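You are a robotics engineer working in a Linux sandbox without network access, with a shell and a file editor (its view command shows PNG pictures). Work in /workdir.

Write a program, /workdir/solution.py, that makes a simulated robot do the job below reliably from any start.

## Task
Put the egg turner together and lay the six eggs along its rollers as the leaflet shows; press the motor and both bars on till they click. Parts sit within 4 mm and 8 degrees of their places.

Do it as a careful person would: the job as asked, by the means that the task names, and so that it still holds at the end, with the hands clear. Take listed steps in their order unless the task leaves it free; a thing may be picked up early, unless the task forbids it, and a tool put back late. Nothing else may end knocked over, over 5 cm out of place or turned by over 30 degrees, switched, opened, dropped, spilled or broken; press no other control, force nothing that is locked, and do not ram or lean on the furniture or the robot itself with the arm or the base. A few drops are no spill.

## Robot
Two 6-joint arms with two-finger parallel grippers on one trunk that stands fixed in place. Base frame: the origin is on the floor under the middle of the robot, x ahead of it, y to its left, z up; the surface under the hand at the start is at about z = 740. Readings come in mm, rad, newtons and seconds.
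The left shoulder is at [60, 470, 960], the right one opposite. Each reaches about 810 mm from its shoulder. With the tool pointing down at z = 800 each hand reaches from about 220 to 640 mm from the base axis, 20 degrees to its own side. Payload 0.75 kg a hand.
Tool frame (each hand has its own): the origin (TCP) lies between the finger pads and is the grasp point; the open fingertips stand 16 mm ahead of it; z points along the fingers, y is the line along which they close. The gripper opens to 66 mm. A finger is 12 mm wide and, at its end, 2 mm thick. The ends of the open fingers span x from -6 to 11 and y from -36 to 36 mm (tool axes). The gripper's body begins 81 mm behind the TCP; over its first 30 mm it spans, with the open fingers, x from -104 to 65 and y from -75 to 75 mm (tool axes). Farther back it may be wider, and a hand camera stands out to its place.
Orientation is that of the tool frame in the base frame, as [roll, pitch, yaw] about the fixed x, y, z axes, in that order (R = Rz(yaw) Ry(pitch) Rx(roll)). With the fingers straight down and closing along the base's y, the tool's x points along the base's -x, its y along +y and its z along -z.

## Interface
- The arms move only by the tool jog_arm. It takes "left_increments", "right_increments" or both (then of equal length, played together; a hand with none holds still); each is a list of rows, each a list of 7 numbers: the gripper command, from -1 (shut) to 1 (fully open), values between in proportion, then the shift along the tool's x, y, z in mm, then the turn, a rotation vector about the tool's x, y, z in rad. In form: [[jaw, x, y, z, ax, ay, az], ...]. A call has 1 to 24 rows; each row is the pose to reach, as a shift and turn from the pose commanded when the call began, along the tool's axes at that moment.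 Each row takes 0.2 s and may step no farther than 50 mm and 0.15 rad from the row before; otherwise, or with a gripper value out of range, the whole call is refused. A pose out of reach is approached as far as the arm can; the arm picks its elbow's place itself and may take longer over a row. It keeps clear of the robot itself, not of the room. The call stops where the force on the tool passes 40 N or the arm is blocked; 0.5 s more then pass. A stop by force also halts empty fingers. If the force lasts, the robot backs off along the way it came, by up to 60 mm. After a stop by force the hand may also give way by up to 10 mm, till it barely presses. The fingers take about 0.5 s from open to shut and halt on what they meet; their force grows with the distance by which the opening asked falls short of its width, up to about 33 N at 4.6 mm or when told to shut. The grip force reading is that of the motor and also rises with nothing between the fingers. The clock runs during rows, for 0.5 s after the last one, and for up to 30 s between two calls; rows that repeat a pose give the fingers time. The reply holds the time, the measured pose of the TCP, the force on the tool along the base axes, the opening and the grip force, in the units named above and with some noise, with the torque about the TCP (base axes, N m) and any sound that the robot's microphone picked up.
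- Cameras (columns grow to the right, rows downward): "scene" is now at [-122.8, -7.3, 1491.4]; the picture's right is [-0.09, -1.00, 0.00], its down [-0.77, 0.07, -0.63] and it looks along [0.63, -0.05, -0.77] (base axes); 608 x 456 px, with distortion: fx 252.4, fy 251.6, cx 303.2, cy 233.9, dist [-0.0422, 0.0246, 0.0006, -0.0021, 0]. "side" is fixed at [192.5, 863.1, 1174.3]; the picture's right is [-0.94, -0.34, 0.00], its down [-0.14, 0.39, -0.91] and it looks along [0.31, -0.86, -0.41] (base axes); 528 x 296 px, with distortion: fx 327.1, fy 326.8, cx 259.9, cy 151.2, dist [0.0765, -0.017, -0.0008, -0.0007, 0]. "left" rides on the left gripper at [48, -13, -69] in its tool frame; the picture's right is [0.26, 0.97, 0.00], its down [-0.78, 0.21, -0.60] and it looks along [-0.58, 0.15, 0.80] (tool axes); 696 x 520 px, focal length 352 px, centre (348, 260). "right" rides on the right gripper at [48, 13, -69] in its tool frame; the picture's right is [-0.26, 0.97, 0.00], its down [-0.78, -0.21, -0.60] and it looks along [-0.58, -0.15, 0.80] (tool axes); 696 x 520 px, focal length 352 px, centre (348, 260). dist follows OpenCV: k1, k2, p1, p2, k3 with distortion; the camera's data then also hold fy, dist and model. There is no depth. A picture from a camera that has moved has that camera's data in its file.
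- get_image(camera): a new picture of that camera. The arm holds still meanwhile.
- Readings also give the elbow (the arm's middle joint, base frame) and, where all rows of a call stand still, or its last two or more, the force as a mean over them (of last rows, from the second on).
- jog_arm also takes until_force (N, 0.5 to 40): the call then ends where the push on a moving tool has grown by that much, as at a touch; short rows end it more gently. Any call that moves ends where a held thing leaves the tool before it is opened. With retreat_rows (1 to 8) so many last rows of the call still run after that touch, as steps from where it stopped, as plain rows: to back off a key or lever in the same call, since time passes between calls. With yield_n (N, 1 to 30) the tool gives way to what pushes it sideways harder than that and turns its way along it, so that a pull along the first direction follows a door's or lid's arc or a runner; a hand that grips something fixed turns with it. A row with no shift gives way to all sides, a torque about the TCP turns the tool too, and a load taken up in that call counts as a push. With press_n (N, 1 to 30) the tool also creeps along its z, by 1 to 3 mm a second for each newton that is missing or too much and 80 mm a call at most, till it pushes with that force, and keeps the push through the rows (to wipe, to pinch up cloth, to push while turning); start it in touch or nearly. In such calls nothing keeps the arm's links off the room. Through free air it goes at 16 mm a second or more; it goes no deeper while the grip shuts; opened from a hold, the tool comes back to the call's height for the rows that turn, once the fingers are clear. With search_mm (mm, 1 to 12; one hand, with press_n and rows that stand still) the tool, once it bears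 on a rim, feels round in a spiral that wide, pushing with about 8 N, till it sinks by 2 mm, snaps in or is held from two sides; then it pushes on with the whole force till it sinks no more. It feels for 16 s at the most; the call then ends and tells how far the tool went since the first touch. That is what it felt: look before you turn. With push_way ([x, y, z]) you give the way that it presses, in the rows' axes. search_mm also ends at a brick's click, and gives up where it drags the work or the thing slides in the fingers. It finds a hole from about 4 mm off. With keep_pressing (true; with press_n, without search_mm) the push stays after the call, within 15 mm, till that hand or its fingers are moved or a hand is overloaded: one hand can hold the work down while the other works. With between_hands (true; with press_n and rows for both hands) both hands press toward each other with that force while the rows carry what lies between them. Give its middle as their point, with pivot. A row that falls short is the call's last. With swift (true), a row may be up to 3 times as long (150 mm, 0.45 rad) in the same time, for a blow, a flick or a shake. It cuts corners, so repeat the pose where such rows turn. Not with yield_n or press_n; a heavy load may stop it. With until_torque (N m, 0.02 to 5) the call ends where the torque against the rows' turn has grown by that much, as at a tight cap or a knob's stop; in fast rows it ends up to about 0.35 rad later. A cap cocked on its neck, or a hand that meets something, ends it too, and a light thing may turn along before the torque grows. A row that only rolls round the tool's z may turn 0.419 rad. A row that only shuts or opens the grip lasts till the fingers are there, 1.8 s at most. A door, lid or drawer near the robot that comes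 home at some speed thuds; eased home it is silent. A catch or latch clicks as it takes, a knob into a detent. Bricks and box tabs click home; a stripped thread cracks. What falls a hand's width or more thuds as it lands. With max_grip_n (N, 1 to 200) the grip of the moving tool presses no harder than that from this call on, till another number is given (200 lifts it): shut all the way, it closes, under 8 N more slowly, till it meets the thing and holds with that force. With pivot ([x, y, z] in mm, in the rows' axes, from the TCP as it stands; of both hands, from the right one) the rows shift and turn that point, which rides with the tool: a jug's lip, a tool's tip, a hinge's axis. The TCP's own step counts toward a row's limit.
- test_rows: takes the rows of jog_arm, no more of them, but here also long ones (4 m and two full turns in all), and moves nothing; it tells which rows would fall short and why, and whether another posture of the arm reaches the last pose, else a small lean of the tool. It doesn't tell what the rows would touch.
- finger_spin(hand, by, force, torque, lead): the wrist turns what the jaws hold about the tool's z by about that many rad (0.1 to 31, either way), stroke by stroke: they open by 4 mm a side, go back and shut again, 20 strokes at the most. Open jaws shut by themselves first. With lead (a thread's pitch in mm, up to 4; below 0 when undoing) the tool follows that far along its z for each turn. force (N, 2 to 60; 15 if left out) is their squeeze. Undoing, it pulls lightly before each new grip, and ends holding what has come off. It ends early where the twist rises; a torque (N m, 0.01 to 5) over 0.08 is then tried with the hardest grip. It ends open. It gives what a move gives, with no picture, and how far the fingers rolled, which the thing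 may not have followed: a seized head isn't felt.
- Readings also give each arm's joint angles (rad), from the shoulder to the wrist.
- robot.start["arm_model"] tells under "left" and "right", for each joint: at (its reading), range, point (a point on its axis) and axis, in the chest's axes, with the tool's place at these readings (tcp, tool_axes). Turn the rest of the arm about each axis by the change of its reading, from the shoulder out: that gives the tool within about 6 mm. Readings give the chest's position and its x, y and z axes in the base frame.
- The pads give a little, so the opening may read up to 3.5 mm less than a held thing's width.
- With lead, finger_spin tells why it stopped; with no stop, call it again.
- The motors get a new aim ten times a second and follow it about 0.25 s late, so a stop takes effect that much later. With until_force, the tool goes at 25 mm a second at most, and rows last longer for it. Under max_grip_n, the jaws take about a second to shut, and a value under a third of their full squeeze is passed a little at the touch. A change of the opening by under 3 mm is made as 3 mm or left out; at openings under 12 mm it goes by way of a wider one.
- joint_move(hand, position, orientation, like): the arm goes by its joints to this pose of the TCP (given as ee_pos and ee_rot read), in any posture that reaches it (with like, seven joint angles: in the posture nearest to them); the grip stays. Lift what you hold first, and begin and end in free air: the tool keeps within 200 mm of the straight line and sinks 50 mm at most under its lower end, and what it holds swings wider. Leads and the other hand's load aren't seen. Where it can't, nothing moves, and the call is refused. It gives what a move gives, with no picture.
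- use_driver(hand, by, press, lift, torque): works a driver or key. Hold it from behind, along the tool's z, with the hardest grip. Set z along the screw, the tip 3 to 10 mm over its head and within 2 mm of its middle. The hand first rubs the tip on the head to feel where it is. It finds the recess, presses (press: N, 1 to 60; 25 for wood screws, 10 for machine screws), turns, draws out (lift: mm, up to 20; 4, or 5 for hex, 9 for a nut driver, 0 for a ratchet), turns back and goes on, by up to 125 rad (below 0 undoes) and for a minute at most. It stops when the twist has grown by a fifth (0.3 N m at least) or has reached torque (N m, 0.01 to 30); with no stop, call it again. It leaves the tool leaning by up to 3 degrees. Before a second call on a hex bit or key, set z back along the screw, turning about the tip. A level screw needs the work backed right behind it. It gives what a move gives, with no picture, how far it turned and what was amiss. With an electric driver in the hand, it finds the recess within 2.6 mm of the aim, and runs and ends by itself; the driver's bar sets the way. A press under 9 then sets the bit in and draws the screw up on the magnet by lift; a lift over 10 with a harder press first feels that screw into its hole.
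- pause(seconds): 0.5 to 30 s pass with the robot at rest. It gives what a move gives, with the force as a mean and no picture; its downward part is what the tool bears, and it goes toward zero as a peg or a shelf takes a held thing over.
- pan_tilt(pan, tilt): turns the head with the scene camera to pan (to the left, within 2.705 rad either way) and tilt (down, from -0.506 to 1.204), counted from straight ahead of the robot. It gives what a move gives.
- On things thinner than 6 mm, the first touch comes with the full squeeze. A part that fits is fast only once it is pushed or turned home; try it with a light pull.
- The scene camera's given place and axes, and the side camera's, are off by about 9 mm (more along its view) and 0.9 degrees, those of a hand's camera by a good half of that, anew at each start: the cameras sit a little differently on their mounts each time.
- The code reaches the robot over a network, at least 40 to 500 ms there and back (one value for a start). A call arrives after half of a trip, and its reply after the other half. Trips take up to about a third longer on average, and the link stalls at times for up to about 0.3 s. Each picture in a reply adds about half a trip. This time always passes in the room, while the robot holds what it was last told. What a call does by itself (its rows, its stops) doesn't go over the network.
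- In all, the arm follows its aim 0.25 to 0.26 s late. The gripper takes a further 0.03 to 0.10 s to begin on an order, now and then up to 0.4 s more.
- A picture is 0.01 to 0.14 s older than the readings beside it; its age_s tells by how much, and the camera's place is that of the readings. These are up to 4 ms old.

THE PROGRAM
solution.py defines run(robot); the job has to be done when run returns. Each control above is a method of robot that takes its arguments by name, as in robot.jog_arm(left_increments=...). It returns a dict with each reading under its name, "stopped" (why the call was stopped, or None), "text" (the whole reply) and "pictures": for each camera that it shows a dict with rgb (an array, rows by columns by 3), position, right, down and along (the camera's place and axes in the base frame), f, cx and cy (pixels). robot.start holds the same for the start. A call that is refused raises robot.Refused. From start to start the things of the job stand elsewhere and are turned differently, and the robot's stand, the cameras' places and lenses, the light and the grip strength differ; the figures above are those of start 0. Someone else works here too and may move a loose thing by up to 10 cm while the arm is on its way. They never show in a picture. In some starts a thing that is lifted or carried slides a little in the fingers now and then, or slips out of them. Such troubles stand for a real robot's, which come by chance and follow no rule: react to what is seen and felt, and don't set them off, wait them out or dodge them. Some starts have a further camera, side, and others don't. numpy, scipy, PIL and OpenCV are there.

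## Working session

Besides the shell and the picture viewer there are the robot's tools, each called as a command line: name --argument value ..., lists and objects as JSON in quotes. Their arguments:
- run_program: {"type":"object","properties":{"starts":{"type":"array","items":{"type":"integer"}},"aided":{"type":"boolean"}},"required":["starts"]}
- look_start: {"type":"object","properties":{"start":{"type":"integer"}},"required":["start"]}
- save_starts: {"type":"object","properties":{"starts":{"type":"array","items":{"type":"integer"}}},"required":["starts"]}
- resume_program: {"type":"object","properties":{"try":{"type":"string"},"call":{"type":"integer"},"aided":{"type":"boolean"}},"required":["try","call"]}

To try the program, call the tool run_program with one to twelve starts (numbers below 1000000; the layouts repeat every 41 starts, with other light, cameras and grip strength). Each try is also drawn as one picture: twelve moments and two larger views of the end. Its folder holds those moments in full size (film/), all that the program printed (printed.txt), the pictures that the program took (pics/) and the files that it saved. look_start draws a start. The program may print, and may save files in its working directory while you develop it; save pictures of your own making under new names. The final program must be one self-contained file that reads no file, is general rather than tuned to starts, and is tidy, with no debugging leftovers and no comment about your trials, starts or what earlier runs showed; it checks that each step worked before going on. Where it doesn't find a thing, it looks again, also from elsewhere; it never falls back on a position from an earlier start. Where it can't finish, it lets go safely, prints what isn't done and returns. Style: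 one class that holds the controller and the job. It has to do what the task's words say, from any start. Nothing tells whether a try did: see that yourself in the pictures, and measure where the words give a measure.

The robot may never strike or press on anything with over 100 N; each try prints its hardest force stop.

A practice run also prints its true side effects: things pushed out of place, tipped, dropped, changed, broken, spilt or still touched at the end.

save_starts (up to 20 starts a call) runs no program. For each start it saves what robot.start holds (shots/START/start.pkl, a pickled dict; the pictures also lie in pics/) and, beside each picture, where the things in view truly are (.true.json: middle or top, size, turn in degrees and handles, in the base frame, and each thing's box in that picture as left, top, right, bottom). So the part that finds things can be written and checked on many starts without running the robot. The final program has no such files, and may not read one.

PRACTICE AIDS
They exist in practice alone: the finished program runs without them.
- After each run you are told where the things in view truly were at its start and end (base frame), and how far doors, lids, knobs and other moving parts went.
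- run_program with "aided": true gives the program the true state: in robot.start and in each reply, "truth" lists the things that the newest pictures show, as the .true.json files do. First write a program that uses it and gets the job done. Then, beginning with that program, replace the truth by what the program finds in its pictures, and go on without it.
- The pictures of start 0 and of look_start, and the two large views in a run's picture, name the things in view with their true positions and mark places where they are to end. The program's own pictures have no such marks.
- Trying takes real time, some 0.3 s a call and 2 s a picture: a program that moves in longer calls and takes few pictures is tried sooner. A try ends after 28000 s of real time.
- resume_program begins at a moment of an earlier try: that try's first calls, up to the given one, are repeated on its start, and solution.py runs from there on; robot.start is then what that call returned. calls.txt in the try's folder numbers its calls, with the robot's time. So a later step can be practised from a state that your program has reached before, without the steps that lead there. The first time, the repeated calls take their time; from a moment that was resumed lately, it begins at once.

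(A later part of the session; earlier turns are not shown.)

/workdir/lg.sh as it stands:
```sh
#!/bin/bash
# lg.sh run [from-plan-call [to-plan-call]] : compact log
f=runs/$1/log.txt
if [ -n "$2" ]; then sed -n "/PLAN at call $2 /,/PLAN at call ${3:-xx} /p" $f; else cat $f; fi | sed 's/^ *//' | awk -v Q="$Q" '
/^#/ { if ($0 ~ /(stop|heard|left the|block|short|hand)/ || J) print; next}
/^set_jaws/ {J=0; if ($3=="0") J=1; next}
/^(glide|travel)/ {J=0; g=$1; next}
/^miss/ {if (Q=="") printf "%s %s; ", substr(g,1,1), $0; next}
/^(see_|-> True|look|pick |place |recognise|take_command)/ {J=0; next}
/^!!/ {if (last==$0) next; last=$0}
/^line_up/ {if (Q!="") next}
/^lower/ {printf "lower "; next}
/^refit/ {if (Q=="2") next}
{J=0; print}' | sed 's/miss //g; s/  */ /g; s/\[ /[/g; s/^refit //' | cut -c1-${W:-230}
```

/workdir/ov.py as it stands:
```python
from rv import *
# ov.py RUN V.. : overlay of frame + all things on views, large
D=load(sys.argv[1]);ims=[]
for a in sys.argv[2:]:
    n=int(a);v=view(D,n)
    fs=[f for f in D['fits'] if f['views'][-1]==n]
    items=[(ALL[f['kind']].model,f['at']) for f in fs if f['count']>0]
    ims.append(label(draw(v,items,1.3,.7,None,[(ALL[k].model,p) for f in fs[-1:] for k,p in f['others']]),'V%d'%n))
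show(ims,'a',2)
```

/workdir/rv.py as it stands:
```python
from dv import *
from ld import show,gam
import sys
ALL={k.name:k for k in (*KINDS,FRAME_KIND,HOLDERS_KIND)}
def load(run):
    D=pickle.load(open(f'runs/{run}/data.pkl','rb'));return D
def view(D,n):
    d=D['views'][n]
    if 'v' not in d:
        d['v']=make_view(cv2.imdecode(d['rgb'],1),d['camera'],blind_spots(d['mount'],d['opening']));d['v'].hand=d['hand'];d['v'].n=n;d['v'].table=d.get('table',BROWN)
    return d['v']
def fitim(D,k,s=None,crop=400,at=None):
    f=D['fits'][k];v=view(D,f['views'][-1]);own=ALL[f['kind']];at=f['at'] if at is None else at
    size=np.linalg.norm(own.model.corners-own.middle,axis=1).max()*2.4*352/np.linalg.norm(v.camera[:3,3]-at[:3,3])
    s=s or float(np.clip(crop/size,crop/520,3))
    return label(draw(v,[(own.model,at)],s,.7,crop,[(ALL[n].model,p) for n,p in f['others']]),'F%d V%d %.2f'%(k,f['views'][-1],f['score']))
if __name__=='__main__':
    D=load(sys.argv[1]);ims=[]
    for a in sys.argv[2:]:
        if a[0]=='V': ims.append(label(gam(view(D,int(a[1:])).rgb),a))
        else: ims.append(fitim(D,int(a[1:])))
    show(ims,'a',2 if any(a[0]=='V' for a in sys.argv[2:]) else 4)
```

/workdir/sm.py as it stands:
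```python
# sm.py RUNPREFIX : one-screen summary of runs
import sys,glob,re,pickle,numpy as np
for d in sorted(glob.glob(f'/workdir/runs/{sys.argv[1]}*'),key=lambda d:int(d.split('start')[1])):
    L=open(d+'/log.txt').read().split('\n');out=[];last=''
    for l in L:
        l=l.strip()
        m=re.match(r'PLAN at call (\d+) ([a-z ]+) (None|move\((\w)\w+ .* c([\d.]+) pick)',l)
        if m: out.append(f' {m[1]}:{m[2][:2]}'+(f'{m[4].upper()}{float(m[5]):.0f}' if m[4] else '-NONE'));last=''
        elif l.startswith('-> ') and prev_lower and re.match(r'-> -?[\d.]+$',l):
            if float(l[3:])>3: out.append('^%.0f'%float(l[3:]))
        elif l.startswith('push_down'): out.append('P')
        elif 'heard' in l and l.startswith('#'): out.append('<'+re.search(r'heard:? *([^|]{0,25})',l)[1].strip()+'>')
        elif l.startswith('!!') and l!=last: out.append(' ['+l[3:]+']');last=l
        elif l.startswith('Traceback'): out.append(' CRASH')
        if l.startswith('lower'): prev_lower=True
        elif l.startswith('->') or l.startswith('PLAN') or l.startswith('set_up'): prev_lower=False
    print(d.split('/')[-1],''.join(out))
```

run_program --starts '[3,4,5,6,7,8,9,10]' --aided true

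```text
start 3: the program ran to its end; ended at 1709 s after 739 calls; force stops 0; side effects: none; picture: runs/028_start3/film.png
truly, at the start (base frame, mm): egg roller middle [443.0, 247.0, 768.0], turned -90.0 degrees; egg roller middle [443.0, 198.0, 768.0], turned -90.0 degrees; egg roller middle [443.0, 151.0, 768.0], turned -90.0 degrees; egg roller middle [443.0, 102.0, 768.0], turned -90.0 degrees; idler gear middle [591.0, 59.0, 752.0], turned -14.0 degrees; idler gear middle [471.0, 338.0, 753.0], turned -160.0 degrees; idler gear middle [653.0, 287.0, 753.0], turned -168.0 degrees; dial thermometer middle [394.0, -271.0, 758.0], turned 0.0 degrees; pullet egg middle [468.0, -304.0, 768.0], turned -90.0 degrees; pullet egg middle [652.0, -189.0, 760.0], turned 23.0 degrees; pullet egg middle [432.0, -527.0, 760.0], turned 52.0 degrees; pullet egg middle [665.0, -281.0, 760.0], turned 105.0 degrees; pullet egg middle [414.0, -427.0, 760.0], turned -162.0 degrees; pullet egg middle [638.0, -480.0, 760.0], turned 139.0 degrees; turner motor middle [691.0, -390.0, 761.0], turned 8.0 degrees; wide gear bar middle [291.0, -126.0, 747.0], turned -95.0 degrees
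truly, at the end (base frame, mm): egg roller middle [433.0, -4.0, 768.0], turned -90.0 degrees; egg roller middle [435.0, -59.0, 768.0], turned -90.0 degrees; egg roller middle [433.0, -115.0, 768.0], turned -90.0 degrees; egg roller middle [434.0, -171.0, 768.0], turned -90.0 degrees; idler gear middle [510.0, -143.0, 768.0], turned -90.0 degrees; idler gear middle [510.0, -31.0, 768.0], turned 90.0 degrees; idler gear middle [511.0, -87.0, 768.0], turned -90.0 degrees; dial thermometer middle [394.0, -271.0, 758.0], turned 0.0 degrees; pullet egg middle [468.0, -304.0, 768.0], turned -90.0 degrees; pullet egg middle [652.0, -189.0, 760.0], turned 23.0 degrees; pullet egg middle [432.0, -527.0, 760.0], turned 52.0 degrees; pullet egg middle [665.0, -281.0, 760.0], turned 105.0 degrees; pullet egg middle [414.0, -427.0, 760.0], turned -162.0 degrees; pullet egg middle [638.0, -480.0, 760.0], turned 139.0 degrees; turner motor middle [533.0, -199.0, 769.0], turned -89.0 degrees; wide gear bar middle [291.0, -126.0, 747.0], turned -95.0 degrees
Trouble: the idler gear did not stay where it was put
Trouble: the fingers met something beside the idler gear
Trouble: the idler gear is not in the fingers
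Trouble: no idler gear is seen that can be reached
Trouble: no idler gear is seen that can be reached
Trouble: no idler gear is seen that can be reached
Trouble: no idler gear is seen that can be reached
Trouble: no idler gear is seen that can be reached
Trouble: no idler gear is seen that can be reached
Not done: idler gear, wide bar, narrow bar, thermometer, egg
calls 739 views 173 t 1709.3 cpu 141

start 4: the program ran to its end; ended at 3268 s after 1260 calls; force stops 0; side effects: none; picture: runs/028_start4/film.png
truly, at the start (base frame, mm): egg roller middle [444.0, 371.0, 758.0], turned 5.0 degrees; egg roller middle [443.0, 199.0, 768.0], turned -90.0 degrees; egg roller middle [443.0, 151.0, 768.0], turned -90.0 degrees; egg roller middle [443.0, 103.0, 768.0], turned -90.0 degrees; idler gear middle [624.0, -19.0, 753.0], turned 44.0 degrees; idler gear middle [583.0, 316.0, 753.0], turned -179.0 degrees; idler gear middle [647.0, 141.0, 753.0], turned 17.0 degrees; dial thermometer middle [293.0, -450.0, 758.0], turned 57.0 degrees; pullet egg middle [316.0, -357.0, 760.0], turned 28.0 degrees; pullet egg middle [637.0, -192.0, 760.0], turned 76.0 degrees; pullet egg middle [475.0, -550.0, 760.0], turned -81.0 degrees; pullet egg middle [769.0, -382.0, 760.0], turned -14.0 degrees; pullet egg middle [547.0, -370.0, 768.0], turned -90.0 degrees; pullet egg middle [635.0, -272.0, 760.0], turned 148.0 degrees; turner motor middle [410.0, -279.0, 762.0], turned 86.0 degrees; wide gear bar middle [288.0, -103.0, 747.0], turned -89.0 degrees
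truly, at the end (base frame, mm): egg roller middle [450.0, -115.0, 768.0], turned -90.0 degrees; egg roller middle [448.0, -2.0, 768.0], turned -90.0 degrees; egg roller middle [449.0, -58.0, 768.0], turned -90.0 degrees; egg roller middle [448.0, -171.0, 768.0], turned -90.0 degrees; idler gear middle [524.0, -86.0, 768.0], turned -91.0 degrees; idler gear middle [525.0, -29.0, 768.0], turned -90.0 degrees; idler gear middle [525.0, -142.0, 768.0], turned 91.0 degrees; dial thermometer middle [561.0, -25.0, 769.0], turned -40.0 degrees; pullet egg middle [473.0, -30.0, 786.0], turned -90.0 degrees; pullet egg middle [410.0, -86.0, 786.0], turned -90.0 degrees; pullet egg middle [407.0, -30.0, 786.0], turned -90.0 degrees; pullet egg middle [769.0, -382.0, 760.0], turned -14.0 degrees; pullet egg middle [473.0, -86.0, 786.0], turned -90.0 degrees; pullet egg middle [474.0, -143.0, 786.0], turned -89.0 degrees; turner motor middle [548.0, -198.0, 769.0], turned -90.0 degrees; wide gear bar middle [525.0, -100.0, 792.0], turned 90.0 degrees
Trouble: the fingers met something beside the idler gear
Trouble: the wide bar does not go into its place
Trouble: no egg is seen that can be reached
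Trouble: no egg is seen that can be reached
Trouble: no egg is seen that can be reached
Trouble: no egg is seen that can be reached
Trouble: no egg is seen that can be reached
Trouble: no egg is seen that can be reached
Trouble: no egg is seen that can be reached
Not done: egg
calls 1260 views 254 t 3268.0 cpu 129

start 5: the program ran to its end; ended at 2447 s after 1013 calls; force stops 0; side effects: et gauge on the floor; picture: runs/028_start5/film.png
truly, at the start (base frame, mm): egg roller middle [443.0, 347.0, 768.0], turned -90.0 degrees; egg roller middle [443.0, 298.0, 768.0], turned -90.0 degrees; egg roller middle [443.0, 251.0, 768.0], turned -90.0 degrees; egg roller middle [443.0, 202.0, 768.0], turned -90.0 degrees; idler gear middle [598.0, 417.0, 753.0], turned 5.0 degrees; idler gear middle [646.0, 356.0, 753.0], turned -168.0 degrees; idler gear middle [635.0, 189.0, 753.0], turned -67.0 degrees; dial thermometer middle [505.0, -328.0, 766.0], turned -137.0 degrees; pullet egg middle [506.0, -249.0, 768.0], turned 118.0 degrees; pullet egg middle [596.0, -407.0, 760.0], turned 139.0 degrees; pullet egg middle [356.0, -252.0, 759.0], turned 165.0 degrees; pullet egg middle [632.0, -211.0, 759.0], turned 156.0 degrees; pullet egg middle [383.0, -447.0, 760.0], turned 49.0 degrees; pullet egg middle [297.0, -401.0, 760.0], turned 84.0 degrees; turner motor middle [311.0, -251.0, 761.0], turned 18.0 degrees; wide gear bar middle [278.0, 11.0, 747.0], turned -87.0 degrees
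truly, at the end (base frame, mm): egg roller middle [448.0, -14.0, 768.0], turned -90.0 degrees; egg roller middle [449.0, 41.0, 768.0], turned -90.0 degrees; egg roller middle [448.0, 98.0, 768.0], turned -90.0 degrees; egg roller middle [449.0, -70.0, 768.0], turned -90.0 degrees; idler gear middle [524.0, -43.0, 768.0], turned 90.0 degrees; idler gear middle [525.0, 14.0, 768.0], turned -90.0 degrees; idler gear middle [524.0, 70.0, 768.0], turned -90.0 degrees; dial thermometer middle [382.0, -425.0, 13.0], turned -102.0 degrees; pullet egg middle [506.0, -249.0, 768.0], turned 118.0 degrees; pullet egg middle [596.0, -407.0, 760.0], turned 139.0 degrees; pullet egg middle [354.0, -251.0, 759.0], turned 170.0 degrees; pullet egg middle [632.0, -211.0, 759.0], turned 156.0 degrees; pullet egg middle [383.0, -447.0, 760.0], turned 49.0 degrees; pullet egg middle [297.0, -401.0, 760.0], turned 84.0 degrees; turner motor middle [548.0, -99.0, 769.0], turned -90.0 degrees; wide gear bar middle [525.0, -1.0, 792.0], turned -90.0 degrees
Trouble: the roller slipped out of the fingers
Trouble: no motor is seen that can be reached
Trouble: the thermometer is not where it was
Trouble: the thermometer slipped out of the fingers
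Trouble: no thermometer is seen that can be reached
Trouble: no thermometer is seen that can be reached
Trouble: no thermometer is seen that can be reached
Trouble: no thermometer is seen that can be reached
Trouble: no thermometer is seen that can be reached
Not done: thermometer, egg
calls 1013 views 223 t 2447.0 cpu 148

start 6: the program ran to its end; ended at 2931 s after 1380 calls; force stops 0; side effects: none; picture: runs/028_start6/film.png
truly, at the start (base frame, mm): egg roller middle [443.0, 247.0, 768.0], turned -90.0 degrees; egg roller middle [468.0, 353.0, 758.0], turned 95.0 degrees; egg roller middle [443.0, 151.0, 768.0], turned -90.0 degrees; egg roller middle [443.0, 102.0, 768.0], turned -90.0 degrees; idler gear middle [629.0, 269.0, 753.0], turned 58.0 degrees; idler gear middle [612.0, 55.0, 753.0], turned -177.0 degrees; idler gear middle [622.0, -148.0, 753.0], turned 166.0 degrees; dial thermometer middle [638.0, -488.0, 758.0], turned -140.0 degrees; pullet egg middle [498.0, -327.0, 768.0], turned 91.0 degrees; pullet egg middle [350.0, -506.0, 760.0], turned -140.0 degrees; pullet egg middle [382.0, -470.0, 759.0], turned 33.0 degrees; pullet egg middle [430.0, -494.0, 760.0], turned 92.0 degrees; pullet egg middle [621.0, -214.0, 760.0], turned 1.0 degrees; pullet egg middle [618.0, -297.0, 760.0], turned -80.0 degrees; turner motor middle [525.0, -504.0, 761.0], turned -154.0 degrees; wide gear bar middle [313.0, -187.0, 747.0], turned 91.0 degrees
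truly, at the end (base frame, mm): egg roller middle [449.0, -2.0, 768.0], turned -90.0 degrees; egg roller middle [450.0, -58.0, 768.0], turned -90.0 degrees; egg roller middle [449.0, -114.0, 768.0], turned -90.0 degrees; egg roller middle [447.0, -171.0, 768.0], turned -90.0 degrees; idler gear middle [526.0, -142.0, 768.0], turned 90.0 degrees; idler gear middle [523.0, -87.0, 768.0], turned 90.0 degrees; idler gear middle [524.0, -30.0, 768.0], turned -90.0 degrees; dial thermometer middle [561.0, -26.0, 769.0], turned -162.0 degrees; pullet egg middle [472.0, -86.0, 786.0], turned -90.0 degrees; pullet egg middle [474.0, -142.0, 786.0], turned -90.0 degrees; pullet egg middle [407.0, -86.0, 786.0], turned 90.0 degrees; pullet egg middle [473.0, -30.0, 786.0], turned -90.0 degrees; pullet egg middle [409.0, -143.0, 786.0], turned -90.0 degrees; pullet egg middle [407.0, -30.0, 786.0], turned -90.0 degrees; turner motor middle [547.0, -198.0, 769.0], turned -90.0 degrees; wide gear bar middle [524.0, -100.0, 792.0], turned -90.0 degrees
Trouble: the idler gear did not stay where it was put
Trouble: no idler gear is seen that can be reached
Trouble: the narrow bar does not go into its place
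Trouble: the narrow bar does not go into its place
Trouble: the narrow bar does not go into its place
Trouble: the narrow bar does not go into its place
Trouble: the narrow bar does not go into its place
Done.
calls 1380 views 253 t 2931.0 cpu 152

start 7: the program ran to its end; ended at 1687 s after 615 calls; force stops 0; side effects: none; picture: runs/028_start7/film.png
truly, at the start (base frame, mm): egg roller middle [443.0, 447.0, 768.0], turned -90.0 degrees; egg roller middle [443.0, 398.0, 768.0], turned -90.0 degrees; egg roller middle [443.0, 351.0, 768.0], turned -90.0 degrees; egg roller middle [443.0, 302.0, 768.0], turned -90.0 degrees; idler gear middle [620.0, 484.0, 752.0], turned 103.0 degrees; idler gear middle [315.0, 237.0, 752.0], turned 149.0 degrees; idler gear middle [644.0, 181.0, 753.0], turned -65.0 degrees; dial thermometer middle [394.0, -87.0, 758.0], turned 14.0 degrees; pullet egg middle [416.0, -236.0, 761.0], turned -90.0 degrees; pullet egg middle [466.0, -334.0, 759.0], turned 70.0 degrees; pullet egg middle [308.0, -94.0, 760.0], turned -12.0 degrees; pullet egg middle [608.0, -91.0, 760.0], turned 39.0 degrees; pullet egg middle [498.0, -116.0, 768.0], turned 86.0 degrees; pullet egg middle [639.0, -231.0, 760.0], turned 167.0 degrees; turner motor middle [385.0, -368.0, 761.0], turned 83.0 degrees; wide gear bar middle [278.0, 91.0, 747.0], turned -89.0 degrees
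truly, at the end (base frame, mm): egg roller middle [448.0, 86.0, 768.0], turned -90.0 degrees; egg roller middle [447.0, 30.0, 768.0], turned -90.0 degrees; egg roller middle [448.0, 142.0, 768.0], turned -90.0 degrees; egg roller middle [448.0, 198.0, 768.0], turned -90.0 degrees; idler gear middle [525.0, 170.0, 768.0], turned 90.0 degrees; idler gear middle [523.0, 114.0, 768.0], turned -90.0 degrees; idler gear middle [525.0, 58.0, 768.0], turned -90.0 degrees; dial thermometer middle [394.0, -87.0, 758.0], turned 14.0 degrees; pullet egg middle [416.0, -236.0, 761.0], turned -90.0 degrees; pullet egg middle [466.0, -334.0, 759.0], turned 70.0 degrees; pullet egg middle [308.0, -94.0, 760.0], turned -12.0 degrees; pullet egg middle [608.0, -91.0, 760.0], turned 39.0 degrees; pullet egg middle [498.0, -116.0, 768.0], turned 86.0 degrees; pullet egg middle [639.0, -231.0, 760.0], turned 167.0 degrees; turner motor middle [385.0, -368.0, 761.0], turned 83.0 degrees; wide gear bar middle [278.0, 91.0, 747.0], turned -89.0 degrees
Trouble: no motor is seen that can be reached
Trouble: no motor is seen that can be reached
Trouble: no motor is seen that can be reached
Trouble: no motor is seen that can be reached
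Trouble: no motor is seen that can be reached
Trouble: no motor is seen that can be reached
Trouble: no idler gear is seen that can be reached
Trouble: no idler gear is seen that can be reached
Trouble: no idler gear is seen that can be reached
Not done: idler gear, motor, wide bar, narrow bar, thermometer, egg
calls 615 views 166 t 1687.2 cpu 145

start 8: the program ran to its end; ended at 2408 s after 1080 calls; force stops 0; side effects: none; picture: runs/028_start8/film.png
truly, at the start (base frame, mm): egg roller middle [443.0, 247.0, 768.0], turned -90.0 degrees; egg roller middle [443.0, 198.0, 768.0], turned -90.0 degrees; egg roller middle [482.0, 375.0, 758.0], turned 45.0 degrees; egg roller middle [443.0, 102.0, 768.0], turned -90.0 degrees; idler gear middle [631.0, 55.0, 753.0], turned -16.0 degrees; idler gear middle [633.0, 117.0, 753.0], turned -6.0 degrees; idler gear middle [651.0, 182.0, 753.0], turned -52.0 degrees; dial thermometer middle [466.0, -468.0, 766.0], turned 167.0 degrees; pullet egg middle [640.0, -159.0, 760.0], turned 168.0 degrees; pullet egg middle [601.0, -526.0, 760.0], turned -104.0 degrees; pullet egg middle [628.0, -300.0, 760.0], turned 158.0 degrees; pullet egg middle [695.0, -460.0, 760.0], turned -77.0 degrees; pullet egg middle [337.0, -319.0, 760.0], turned 65.0 degrees; pullet egg middle [513.0, -309.0, 768.0], turned 179.0 degrees; turner motor middle [321.0, -490.0, 761.0], turned 43.0 degrees; wide gear bar middle [290.0, -75.0, 747.0], turned -96.0 degrees
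truly, at the end (base frame, mm): egg roller middle [449.0, -2.0, 768.0], turned -90.0 degrees; egg roller middle [448.0, -115.0, 768.0], turned -90.0 degrees; egg roller middle [450.0, -58.0, 768.0], turned -90.0 degrees; egg roller middle [448.0, -171.0, 768.0], turned -90.0 degrees; idler gear middle [525.0, -142.0, 768.0], turned 90.0 degrees; idler gear middle [523.0, -87.0, 768.0], turned -90.0 degrees; idler gear middle [523.0, -30.0, 768.0], turned 91.0 degrees; dial thermometer middle [561.0, -27.0, 769.0], turned 54.0 degrees; pullet egg middle [409.0, -143.0, 786.0], turned -90.0 degrees; pullet egg middle [406.0, -30.0, 786.0], turned -90.0 degrees; pullet egg middle [473.0, -143.0, 786.0], turned -90.0 degrees; pullet egg middle [407.0, -87.0, 787.0], turned -90.0 degrees; pullet egg middle [471.0, -30.0, 786.0], turned -89.0 degrees; pullet egg middle [473.0, -86.0, 786.0], turned -90.0 degrees; turner motor middle [547.0, -198.0, 769.0], turned -90.0 degrees; wide gear bar middle [524.0, -100.0, 792.0], turned 90.0 degrees
Trouble: the roller slipped out of the fingers
Trouble: the idler gear is not in the fingers
Trouble: the idler gear is not in the fingers
Trouble: the narrow bar does not go into its place
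Done.
calls 1080 views 194 t 2408.2 cpu 118

start 9: the program ran to its end; ended at 2078 s after 801 calls; force stops 0; side effects: none; picture: runs/028_start9/film.png
truly, at the start (base frame, mm): egg roller middle [410.0, 398.0, 758.0], turned 30.0 degrees; egg roller middle [393.0, 248.0, 768.0], turned -90.0 degrees; egg roller middle [393.0, 201.0, 768.0], turned -90.0 degrees; egg roller middle [393.0, 152.0, 768.0], turned -90.0 degrees; idler gear middle [288.0, 329.0, 753.0], turned 37.0 degrees; idler gear middle [612.0, 178.0, 752.0], turned -121.0 degrees; idler gear middle [596.0, 78.0, 753.0], turned -122.0 degrees; dial thermometer middle [427.0, -236.0, 771.0], turned -41.0 degrees; pullet egg middle [599.0, -364.0, 760.0], turned -119.0 degrees; pullet egg middle [268.0, -473.0, 760.0], turned -107.0 degrees; pullet egg middle [517.0, -385.0, 768.0], turned -69.0 degrees; pullet egg middle [623.0, -196.0, 760.0], turned -171.0 degrees; pullet egg middle [588.0, -17.0, 760.0], turned 147.0 degrees; pullet egg middle [250.0, -254.0, 760.0], turned -121.0 degrees; turner motor middle [347.0, -312.0, 761.0], turned 83.0 degrees; wide gear bar middle [264.0, -69.0, 747.0], turned -89.0 degrees
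truly, at the end (base frame, mm): egg roller middle [399.0, -120.0, 768.0], turned -90.0 degrees; egg roller middle [396.0, 48.0, 768.0], turned -90.0 degrees; egg roller middle [396.0, -8.0, 768.0], turned -90.0 degrees; egg roller middle [398.0, -64.0, 768.0], turned -90.0 degrees; idler gear middle [474.0, -91.0, 768.0], turned -90.0 degrees; idler gear middle [475.0, -36.0, 768.0], turned 91.0 degrees; idler gear middle [473.0, 20.0, 768.0], turned -90.0 degrees; dial thermometer middle [427.0, -236.0, 771.0], turned -41.0 degrees; pullet egg middle [599.0, -364.0, 760.0], turned -119.0 degrees; pullet egg middle [268.0, -473.0, 760.0], turned -107.0 degrees; pullet egg middle [517.0, -385.0, 768.0], turned -69.0 degrees; pullet egg middle [623.0, -196.0, 760.0], turned -171.0 degrees; pullet egg middle [588.0, -17.0, 760.0], turned 147.0 degrees; pullet egg middle [250.0, -254.0, 760.0], turned -121.0 degrees; turner motor middle [497.0, -148.0, 769.0], turned -90.0 degrees; wide gear bar middle [474.0, -50.0, 792.0], turned 90.0 degrees
Trouble: the roller slipped out of the fingers
Trouble: no narrow bar is seen that can be reached
Trouble: no narrow bar is seen that can be reached
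Trouble: no narrow bar is seen that can be reached
Trouble: no narrow bar is seen that can be reached
Trouble: no narrow bar is seen that can be reached
Trouble: no narrow bar is seen that can be reached
Trouble: no narrow bar is seen that can be reached
Trouble: no narrow bar is seen that can be reached
Not done: narrow bar, thermometer, egg
calls 801 views 200 t 2078.2 cpu 133

start 10: the program did not end by itself; ended at 159 s after 63 calls; force stops 0; side effects: none; picture: runs/028_start10/film.png
truly, at the start (base frame, mm): egg roller middle [393.0, 247.0, 768.0], turned -90.0 degrees; egg roller middle [500.0, 358.0, 758.0], turned 63.0 degrees; egg roller middle [393.0, 151.0, 768.0], turned -90.0 degrees; egg roller middle [393.0, 102.0, 768.0], turned -90.0 degrees; idler gear middle [585.0, -43.0, 753.0], turned 169.0 degrees; idler gear middle [603.0, 240.0, 753.0], turned 110.0 degrees; idler gear middle [581.0, 34.0, 753.0], turned -84.0 degrees; dial thermometer middle [273.0, -375.0, 758.0], turned 12.0 degrees; pullet egg middle [310.0, -538.0, 760.0], turned -53.0 degrees; pullet egg middle [600.0, -202.0, 760.0], turned 22.0 degrees; pullet egg middle [633.0, -480.0, 760.0], turned 86.0 degrees; pullet egg middle [467.0, -537.0, 760.0], turned 61.0 degrees; pullet egg middle [582.0, -308.0, 760.0], turned -74.0 degrees; pullet egg middle [457.0, -430.0, 768.0], turned 0.0 degrees; turner motor middle [277.0, -301.0, 761.0], turned -7.0 degrees; wide gear bar middle [260.0, -106.0, 747.0], turned -87.0 degrees
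truly, at the end (base frame, mm): egg roller middle [393.0, 247.0, 768.0], turned -90.0 degrees; egg roller middle [500.0, 358.0, 758.0], turned 63.0 degrees; egg roller middle [393.0, 151.0, 768.0], turned -90.0 degrees; egg roller middle [393.0, 102.0, 768.0], turned -90.0 degrees; idler gear middle [585.0, -43.0, 753.0], turned 169.0 degrees; idler gear middle [603.0, 240.0, 753.0], turned 110.0 degrees; idler gear middle [581.0, 34.0, 753.0], turned -84.0 degrees; dial thermometer middle [273.0, -375.0, 758.0], turned 12.0 degrees; pullet egg middle [310.0, -538.0, 760.0], turned -53.0 degrees; pullet egg middle [600.0, -202.0, 760.0], turned 22.0 degrees; pullet egg middle [633.0, -480.0, 760.0], turned 86.0 degrees; pullet egg middle [467.0, -537.0, 760.0], turned 61.0 degrees; pullet egg middle [582.0, -308.0, 760.0], turned -74.0 degrees; pullet egg middle [457.0, -430.0, 768.0], turned 0.0 degrees; turner motor middle [277.0, -301.0, 761.0], turned -7.0 degrees; wide gear bar middle [260.0, -106.0, 747.0], turned -87.0 degrees
```

```bash
cd /workdir; python sm.py 028
```

```text
028_start3  62:idL3 89:idL7 [the idler gear did not stay where it was put] 156:idR1 182:idL38^5^5 [the fingers met something beside the idler gear] 202:idL22 230:idR2 277:roR3 303:roR8 325:roL4 357:roL2 387:roL1 429:moR8 455:moR0P<snap> 509:idR5 [the idler gear is not in the fingers] 521:idR3 525:id-NONE 569:id-NONE 611:id-NONE 653:id-NONE 695:id-NONE 737:id-NONE
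028_start4  64:idL3 93:idL9 122:idR1 154:idR27 174:idR18 222:roR3 254:roR8 279:roL4 308:roL2 337:roL1 376:idR6 395:moR0P<snap> 451:idR1^4^4 [the fingers met something beside the idler gear] 465:wiR1 493:wiR1^14^14^13^13^13^13^12^13 [the wide bar does not go into its place] 586:wiR1^11^11^10^10^11^11^11P<snap> 694:naL2^8^9^9^11^12^12P<snap> 807:thR3 850:egR1 879:egR0 910:egR0 940:egR1 969:egR2 1005:eg-NONE 1048:eg-NONE 1090:eg-NONE 1132:eg-NONE 1174:eg-NONE 1216:eg-NONE 1258:eg-NONE
028_start5  64:idL5^8^8^3 108:idL2 135:idL3 178:roL2 [the roller slipped out of the fingers] 235:roL2 264:roL1 293:roL1 319:roL0 356:mo-NONE 398:moR2P<snap> 460:idL4^5 499:idL4 534:wiR3P^3<snap> 596:naL0^12^12^12^12^13^12P<snap> 700:thR8 732:thL2 [the thermometer is not where it was] 785:thL2<thud, thud> [the thermometer slipped out of the fingers] 843:th-NONE 885:th-NONE 927:th-NONE 969:th-NONE 1011:th-NONE
028_start6  65:idR3 92:idL8^6 [the idler gear did not stay where it was put] 163:idL10 195:idR1 225:id-NONE 269:idR6 308:roR3 333:roR8 355:roL4 386:roL2 415:roL1 453:moR0P<snap> 504:wiR1P<snap> 557:naL1^9^10^9^9^9^10^9^11 [the narrow bar does not go into its place] 649:naL2^14^15^16^16^16^17^14^16 [the narrow bar does not go into its place] 753:naR2 784:naR0^10^7^8^7^9^5^9^5 [the narrow bar does not go into its place] 871:naR0^4 895:naR0^12^11^12^12^12^11^11^11 [the narrow bar does not go into its place] 987:naR0^12^12^13^13^14^13^13^13 [the narrow bar does not go into its place] 1072:naR0P<snap> 1121:thR3^9 1164:egR1 1197:egR0 1231:egR1 1259:egR3 1293:egR0 1326:egR3
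028_start7  62:idL2 89:idL4 118:idL4 159:roL1 188:roL0 216:roL0 242:roL0 277:mo-NONE 319:mo-NONE 361:mo-NONE 403:mo-NONE 445:mo-NONE 487:mo-NONE 529:id-NONE 571:id-NONE 613:id-NONE
028_start8  62:idL4 93:idL9 122:idR1 153:idL10 188:idR1 231:roR3^5^5^5 277:roR8 302:roL4^8 340:roL2 [the roller slipped out of the fingers] 395:roL2 423:roL1 463:moR0P<snap> 521:idR5 [the idler gear is not in the fingers] 535:idR2 559:idR2 [the idler gear is not in the fingers] 571:idR2 589:wiR1 614:wiR1P<snap> 644:naL2^11^9^8^9^9^9^8^8 [the narrow bar does not go into its place] 751:naL1^8^8P<snap> 830:thR4 874:egR1 910:egR1 944:egR0 974:egR1 1004:egR1 1033:egR6
028_start9  65:idL4 95:idL6 120:idL4 155:roL3 [the roller slipped out of the fingers] 215:roL3 244:roL1 270:roL1 295:roL0 331:moR0P<snap> 381:wiR1^10^10^10^9^10^10^10P<snap> 484:na-NONE 529:na-NONE 574:na-NONE 619:na-NONE 664:na-NONE 709:na-NONE 754:na-NONE 799:na-NONE
028_start10 
```

```bash
cd /workdir && tail -5 runs/028_start10/log.txt | cut -c1-250; cat runs/028_start10/printed.txt | tail -5; ls runs/028_start10; tail -2 runs/028_start10/calls.txt; grep -h SOLVE runs/028*/log.txt | sed -n '2~2p' | cut -c1-250; free -m
```

```text
    look V22
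    -> [V12,V13,V14,V15,V16,V17,V18,V19,V20,V21,V22]
  SOLVE 46 [ 417.7 -101.   740. ] [ 417.8 -100.8  740. ] [(array([ 15. ,  16.8, -17.3, -49.2,   2.1,  -8.7]), array([-0.3, -1.1,  2.4])), (array([  5.5,  -3.3,   1.5, -24.6,  -5.6, -46.7]), array([ 0.3,  1.1, -0.7]))] res 1.6
  SOLVE 46 [ 417.5 -100.6  740. ] [ 417.5 -100.4  740. ] [(array([ 14.6,  14.3, -15.2, -49. ,   2.5,  -7.7]), array([-0.5, -1.2,  1.6])), (array([  6.8,  -3.3,   1.8, -24.9,  -5.8, -46.6]), array([ 0.5,  1.2, -0.6]))] res 1.6
  find_parts [V12,V13,V14,V15,V16,V17,V18,V19,V20,V21,V22] (t=158)
calls.txt
film
film.png
log.txt
pics
printed.txt
solution.py
62 158.5 s jog_arm
63 158.8 s get_image
  SOLVE 46 [ 417.5 -100.6  740. ] [ 417.5 -100.4  740. ] [(array([ 14.6,  14.3, -15.2, -49. ,   2.5,  -7.7]), array([-0.5, -1.2,  1.6])), (array([  6.8,  -3.3,   1.8, -24.9,  -5.8, -46.6]), array([ 0.5,  1.2, -0.6]))] res 1.6
  SOLVE 46 [ 468.9 -100.3  740. ] [ 468.9 -100.2  740. ] [(array([ -9. ,   3.4, -10.9,  19.1,   7.9,  15.8]), array([ 0.3, -0.4,  0.2])), (array([ 11.5,   1.1,  -1.5, -29.9, -14.7, -61.9]), array([-0.3,  0.4,  0.1]))] res 1.7
  SOLVE 48 [ 466.8 -100.   740. ] [466.7 -99.9 740. ] [(array([-11. ,   7.4,  -6.1,  22.2,   7.3,  11.6]), array([0.1, 0.2, 3. ])), (array([ 3.5,  1.1, -0.1, -4.9, -8.2, 39.3]), array([-0.1, -0.2,  0.9]))] res 1.7
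  SOLVE 48 [469.1  -2.  740. ] [469.   -1.8 740. ] [(array([ -9.5,   1.4,   0.3,  25.7, -23.4, -10.2]), array([-0.7, -1. ,  2.3])), (array([ 11.6,   2.9,  -0.4, -44.4, -11.5,  73.5]), array([0.7, 1. , 0.6]))] res 1.7
  SOLVE 48 [ 468.8 -100.5  740. ] [ 468.8 -100.3  740. ] [(array([-13.6,  -5.8,   2.1,  39.1,   0.2, -17.5]), array([ 1.3,  0.6, -0. ])), (array([  7.6,  -1.2,   4.3, -18.3, -29.7,  75.3]), array([-1.3, -0.6,  0.8]))] res 2.0
  SOLVE 46 [477.5 101.3 740. ] [477.4 101.4 740. ] [(array([ -5.4,   7.7, -15.9,  -0.4, -27.3,  53.1]), array([ 0.2, -0.9, -0.5])), (array([ 14. ,   5.4,  -5.3, -35.5, -64.5, -13.9]), array([-0.2,  0.9,  1.4]))] res 1.5
  SOLVE 46 [ 464.9 -102.7  740. ] [ 464.9 -102.5  740. ] [(array([-12.8,  -2.6, -12.2,  45.3,  31.2, -49.8]), array([ 1.4,  0.5, -2.5])), (array([  4.8,  -1.4,   3. , -23.1,  -0.2, -79.7]), array([-1.4, -0.5,  0. ]))] res 2.1
  SOLVE 48 [416.7 -51.8 740. ] [416.7 -51.6 740. ] [(array([  7.3,   9.7, -18.4,  -6.9,  -1.6, -16.5]), array([-1.2,  0.5, -0.4])), (array([-13.8,  -1. ,   6.5,  23.3,   4.7,  15.4]), array([ 1.2, -0.5,  1.3]))] res 1.6
               total        used        free      shared  buff/cache   available
Mem:            3984         363        3328          13         522        3621
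Swap:              0           0           0
```

```bash
cd /workdir && W=200 ./lg.sh 028_start6 557 649 | head -60
```

```text
PLAN at call 557 narrow bar move(left narrow bar[305. 141.7 742. ] [364.3 -87.2 776.6] g4 c1.3 pick0.4 o28 place0.9 l0.5)
t [1.6 0.4 -0.6] [-0.1 3.2 -1.1]; t [-0.3 0.9 -0.7] [4.3 2.4 -4.2]; g [0.2 0.2 -0.3] [2.5 -0.2 3.7]; refit F147 frame V120 s0.84 n255 [5.8 -6. -6.5] [-0. -0.1 0.1]
F148 narrow bar V120 s1.00 n214 [-0.2 -0.4 -0.9] [-0.2 -0.6 0.4]
F149 narrow bar V120 s1.00 n214 [-0.2 -0.4 -0.9] [-0.2 -0.6 0.4]
SEEN True narrow bar[304.8 141.5 740. ] x [-1.0, 0.04, -0.0] seat None 
t [-0.8 -0.2 -0.4] [2.9 0.6 1.4]; refit F150 narrow bar V121 s1.00 n436 [0. 0.5 0.6] [-0.3 -0.8 0. ]
SEEN True narrow bar[304.7 141.2 740. ] x [-1.0, 0.04, -0.0] seat None 
line_up left <[304.3 132.5 771.4] t19> [[3.5 0. 16. ]] 1.00 (t=1364)
g [0.7 -0.2 -1.4] [-1.7 -1.3 -2.7]; lower g [-0.3 0.1 -0.6] [0.9 -1. 1.6]; -> -0.65
#570 jog_arm l 1 F [-1.6 3. 3.1] w 14.7 32.7 
g [-1.4 1. -4.9] [5.5 6.5 0.5]; g [-0.6 -0.2 -2.3] [1.8 4.3 -6.1]; t [0.2 0. 1.1] [-1.6 -0.7 -4.5]; g [-0.4 1. -0.8] [3.9 -2.8 0.3]; refit F151 narrow bar V122 s0.90 n165 [-0.3 0.5 -0.5] [0.2 0.2 -0.1
t [0. 0.7 -0.5] [7.8 0. -3.2]; refit F152 narrow bar V123 s0.93 n164 [0.1 0.5 0.1] [-0.3 -0.1 0.2]
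line_up left <[364.5 -79.5 809.4] t19> arr 0.70 (t=1387)
g [-0.2 0.4 1.1] [1.2 1.7 -0.4]; lower g [0.3 0.4 8.6] [-5.6 -1.4 1.8]; -> 8.59
g [0.5 -0.1 4.7] [-4.7 -1. 4.4]; t [0.4 -1.3 -0. ] [0.2 -0.9 2.2]; refit F153 narrow bar V124 s0.96 n162 [0. 0.7 0.1] [0.1 -0.2 0.1]
line_up left <[364.5 -80.2 809.2] t20> arr 0.70 (t=1395)
g [-0.5 0. -1.1] [-0.4 -4. 1.9]; lower g [0.8 -2. 9.5] [-12.3 -8. 3.3]; -> 9.51
g [0.5 0.5 0.8] [-3.6 -5.9 -0.6]; t [-0.2 0.6 0.9] [-1.6 2.8 5.1]; refit F154 narrow bar V125 s0.94 n156 [0.1 0. 0.4] [0.2 -0.1 0.1]
line_up left <[364.4 -79. 808.8] t20> arr 0.70 (t=1403)
g [-1.1 0.4 -1. ] [-0.9 0.8 -6.8]; g [-0.2 -1.2 0.5] [-2.7 0.9 -1. ]; g [-0.5 0.1 -0.8] [1.3 2.8 -0.5]; lower g [0.7 -0.5 9.3] [-7.6 -2.1 0.9]; -> 9.30
g [0.1 0.1 -2.1] [1.4 -2.7 2.2]; t [-0.3 1.3 -0.4] [1.3 -0.8 -0.7]; refit F155 narrow bar V126 s0.96 n160 [-0. 0.1 -0.3] [-0. -0.1 -0.1]
line_up left <[364.5 -81.5 809.1] t20> arr 0.70 (t=1413)
g [-0.1 -0.3 2.7] [-0.7 -2.3 -0.1]; lower g [0.8 -2.1 9.2] [-12.6 -4.5 0.9]; -> 9.24
g [1.2 -0.8 3.5] [-0.8 -4.1 0. ]; t [-0.4 -0.6 0.5] [-2.7 1.4 0.6]; refit F156 narrow bar V127 s0.92 n159 [0.1 0.1 0.5] [0. 0.1 0.2]
line_up left <[365.6 -80.4 808.6] t20> arr 0.70 (t=1421)
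g [0.6 0.8 -0.5] [3.5 -2.1 -1.9]; g [0.6 0.5 -0.2] [-0.4 -4. -0.8]; g [0.4 0.3 -0.2] [1.6 -2.1 -1.6]; lower g [0.8 0.9 9.4] [-0.3 -2.2 1. ]; -> 9.40
g [0.1 0.2 -0.1] [-2.4 -1.1 0.8]; t [0.3 -0.7 1. ] [-0.3 -4.7 1. ]; refit F157 narrow bar V128 s0.95 n164 [0. -0.6 0.3] [-0.5 0.4 0. ]
line_up left <[363.1 -79.9 808.3] t19> arr 0.70 (t=1431)
g [-0.9 0.6 -0.9] [2.8 1. 3.1]; g [-0.3 -1. 0.7] [1.8 1.1 1.8]; g [0.2 -0.5 0.6] [-2.4 4.7 -1.2]; lower g [1.9 -2.4 9.9] [-16.3 -7.8 -0.7]; -> 9.90
g [-0.3 -0.4 2.1] [1.5 -0.9 -3.9]; t [-0.9 -0.8 2.8] [-2.4 -1.8 -1.5]; refit F158 narrow bar V129 s0.97 n160 [0. 0.6 0.5] [0. 0.2 0. ]
line_up left <[364.2 -78.3 807.8] t19> arr 0.70 (t=1442)
g [-0.5 0.5 -1.6] [-2.1 -0.7 -2.3]; g [-0.8 0.9 -0.3] [1.9 1.2 -3.1]; g [-0.6 0.6 -0.4] [-0. 3.2 1.4]; g [-0.4 1.1 -0.1] [3. 1.3 2. ]; g [-0.1 -0.4 1.3] [-0.2 -0.4 -2.2]; g [-0.5 0.9 -1. ] [2.9 1.3 -0
g [0.5 -0.7 0.4] [-2.2 -1.4 -0.6]; t [0.6 1.8 -1.3] [-0.2 0.5 -1.3]; refit F159 narrow bar V130 s0.96 n164 [-0.1 -0.4 0. ] [-0.4 0.4 -0.1]
line_up left <[364.2 -82.4 807.9] t19> arr 0.70 (t=1458)
g [0. 0.6 -0.7] [-0. 1.5 -3.2]; g [0.6 -1. -1.3] [0. -1.3 -2.3]; g [-0.1 -1. -0.7] [-1.7 0.7 4.3]; g [0.3 -0.7 1.6] [-1.8 -2.2 3.3]; g [1. -0.6 4. ] [-7. -4.9 1.6]; g [-0.6 0.5 -0.3] [0.1 0.6 -0.8]; l
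g [0.4 -0.3 2.8] [-2. -2.1 0.6]; !! the narrow bar does not go into its place
g [-0.6 1.1 -1.9] [3.7 -3. 1.3]; put_aside left (t=1475)
t [-2.3 1.6 -4.1] [9.7 8.5 0.3]; g [-0.5 -1.1 -0.3] [1.2 1.2 1.3]; refit F160 narrow bar V131 s1.00 n155 [-0.1 0.7 0.1] [-0.5 -0.3 -0.1]
t [0.6 -0.1 -0.2] [-1.6 -0. 4.7]; refit F161 narrow bar V132 s1.00 n158 [0. 1.1 0.6] [-0.2 -0.1 -0. ]
line_up left <[278.8 130.5 770.5] t20> arr 0.70 
g [-0.5 -1.5 0.2] [-1.4 -3.4 -1.1]; g [-1.1 -0.8 -0.2] [-3.5 0.1 -3.5]; g [-0.8 -0. -0.3] [0.6 0.1 0.5]; lower g [-0.2 -0.1 1.1] [4. -0.3 6.1]; g [0.3 -0.6 2. ] [2. -2.2 5.5]; -> 0.84
g [-1.3 -0.1 -3.1] [2.4 7.4 -5.2]; refit F162 narrow bar V133 s1.00 n237 [0.2 -0.3 0.6] [-0. -0.2 0.4]
SEEN True narrow bar[278.7 138.7 740. ] x [-1.0, -0.01, -0.0] seat None 
PLAN at call 649 narrow bar move(left narrow bar[278.7 138.7 740. ] [370. -93.4 769.9] g13 c1.5 pick0.4 o28 place1.0 l0.5)
```

```bash
cd /workdir && for a in "4 493 586" "5 596 700" "9 381 484"; do set -- $a; echo == $1; Q=1 W=120 ./lg.sh 028_start$1 $2 $3 | grep -E "^(F|PLAN|lower|!!)" | sed 's/ bar//' | head -22; done
```

```text
== 4
PLAN at call 493 wide move(right wide bar[525.4 -101. 785.7] [530.8 -92.8 780.1] g29 c1.2 pick0.4 o42 place0.5 l0.5)
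F155 frame V96 s0.73 n177 [-1.6 -7.9 2.6] [0. -0. 0.1]
F156 wide V96 s0.98 n159 [-0. 0.4 0.2] [-0. -0.1 -0. ]
F157 wide V96 s0.98 n159 [-0. 0.4 0.2] [-0. -0.1 -0. ]
F158 wide V97 s0.97 n315 [0.1 2.7 3.1] [-0.1 -0. 0. ]
lower -> -1.81
F159 wide V98 s0.94 n139 [-0.1 -0.2 1. ] [0.3 -0. -0.3]
F160 wide V99 s0.97 n138 [-0. 0.5 0.1] [-0.1 -0. 0.1]
lower -> 13.59
F161 wide V100 s0.97 n139 [0.1 -0. 0.6] [0.1 0.1 0. ]
lower -> 13.80
F162 wide V101 s0.99 n138 [0.1 -0.5 0.1] [-0.4 0. -0. ]
lower -> 13.36
F163 wide V102 s0.99 n137 [-0.1 0.5 0.2] [0.3 0. 0.1]
lower -> 13.00
F164 wide V103 s0.97 n137 [0. -0.4 0.2] [-0.3 0.1 0. ]
lower -> 13.05
F165 wide V104 s0.98 n137 [-0. -0.2 0.1] [-0.2 0. 0.1]
lower -> 12.88
F166 wide V105 s0.99 n137 [-0. -0. -0.1] [-0.2 0. -0. ]
lower -> 12.42
F167 wide V106 s0.99 n137 [-0. 0. 0.1] [-0.1 0. -0. ]
== 5
PLAN at call 596 narrow move(left narrow bar[316.4 339.4 740.7] [365.4 12.2 776.3] g7 c0.3 pick0.1 o28 place0.2 l0.5
F178 narrow V122 s1.00 n210 [0.7 -4.8 4.5] [-0.4 1.2 0.2]
F179 narrow V122 s1.00 n210 [0.7 -4.8 4.5] [-0.4 1.2 0.2]
F180 narrow V123 s0.92 n211 [0.3 0.2 -2. ] [-0.1 -2.4 -0.3]
lower -> -0.11
F181 narrow V124 s0.95 n148 [-0.1 2.7 -0. ] [-0.1 -1.1 0.1]
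F182 frame V124 s0.91 n111 [2.5 -0.9 0.1] [0. -0. -0.1]
F183 narrow V125 s0.99 n145 [0.1 1.7 0.5] [-0.2 -0.7 -0. ]
F184 frame V125 s0.92 n83 [-0.2 -0.4 0. ] [0. -0. 0.1]
lower -> 12.16
F185 narrow V126 s0.99 n140 [0.1 1.9 0.2] [0.4 -0.3 -0.1]
F186 frame V126 s0.91 n83 [0.2 0. -0.2] [0. 0. 0.1]
lower -> 12.38
F187 narrow V127 s0.97 n137 [0. 0.7 0.3] [0.2 -0.2 -0.1]
F188 frame V127 s0.87 n89 [-0.2 -0.3 -0.6] [-0. 0. 0.1]
lower -> 12.05
F189 narrow V128 s0.97 n137 [0. 0.7 0.3] [0.5 -0.1 0. ]
F190 frame V128 s0.94 n82 [0. 0.4 0.6] [0. -0. -0.1]
lower -> 12.37
F191 narrow V129 s0.99 n137 [0. -0.1 0.2] [0.3 -0.1 0. ]
F192 frame V129 s0.91 n83 [-0.2 -0.4 -0.7] [-0. 0. 0.]
lower -> 13.31
== 9
PLAN at call 381 wide move(right wide bar[264.6 -70.3 740.1] [474.9 -52.5 784.1] g6 c0.6 pick0.1 o42 place0.4 l0.5)
F110 frame V87 s0.68 n519 [1.6 2.8 -0.2] [0.1 -0.1 -0. ]
F111 egg V87 s0.00 n0 [0. 0. 0.] [0. 0. 0.]
F112 wide V87 s1.00 n178 [0.3 0.6 2.3] [0.2 0.1 0. ]
F113 wide V87 s1.00 n178 [0.3 0.6 2.3] [0.2 0.1 0. ]
F114 wide V88 s1.00 n504 [-0.4 -2.4 2.2] [0.1 1.3 -0. ]
lower -> -0.34
F115 wide V89 s0.98 n154 [-0. 0.6 1.8] [0.3 0. -0.2]
F116 frame V89 s0.97 n121 [0. 1.4 1.1] [-0. 0. 0.1]
F117 wide V90 s0.98 n155 [-0. -0.8 -0.1] [0.2 -0.1 0. ]
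F118 frame V90 s0.91 n67 [-0. -0. 0.1] [0. -0. -0.]
lower -> 9.60
F119 wide V91 s0.99 n155 [0.1 -0. 0.3] [-0.3 0. -0. ]
F120 frame V91 s0.93 n68 [-0.1 0.1 -0.2] [0. -0. -0.1]
lower -> 10.08
F121 wide V92 s0.98 n155 [0. -0.2 0.1] [-0.5 0. 0. ]
F122 frame V92 s0.93 n70 [-0.1 -0.2 0. ] [0. -0. 0.1]
lower -> 10.01
F123 wide V93 s0.99 n155 [-0. -0.5 -0.1] [-0.3 -0.1 0. ]
F124 frame V93 s0.94 n67 [0.3 0.1 0.1] [0. -0. -0.]
lower -> 9.13
F125 wide V94 s0.99 n155 [0. 0.8 0.1] [0.1 0. 0.1]
```

```bash
cd /workdir && python ov.py 028_start9 87 88 89 90
```

```text
(no output)
```

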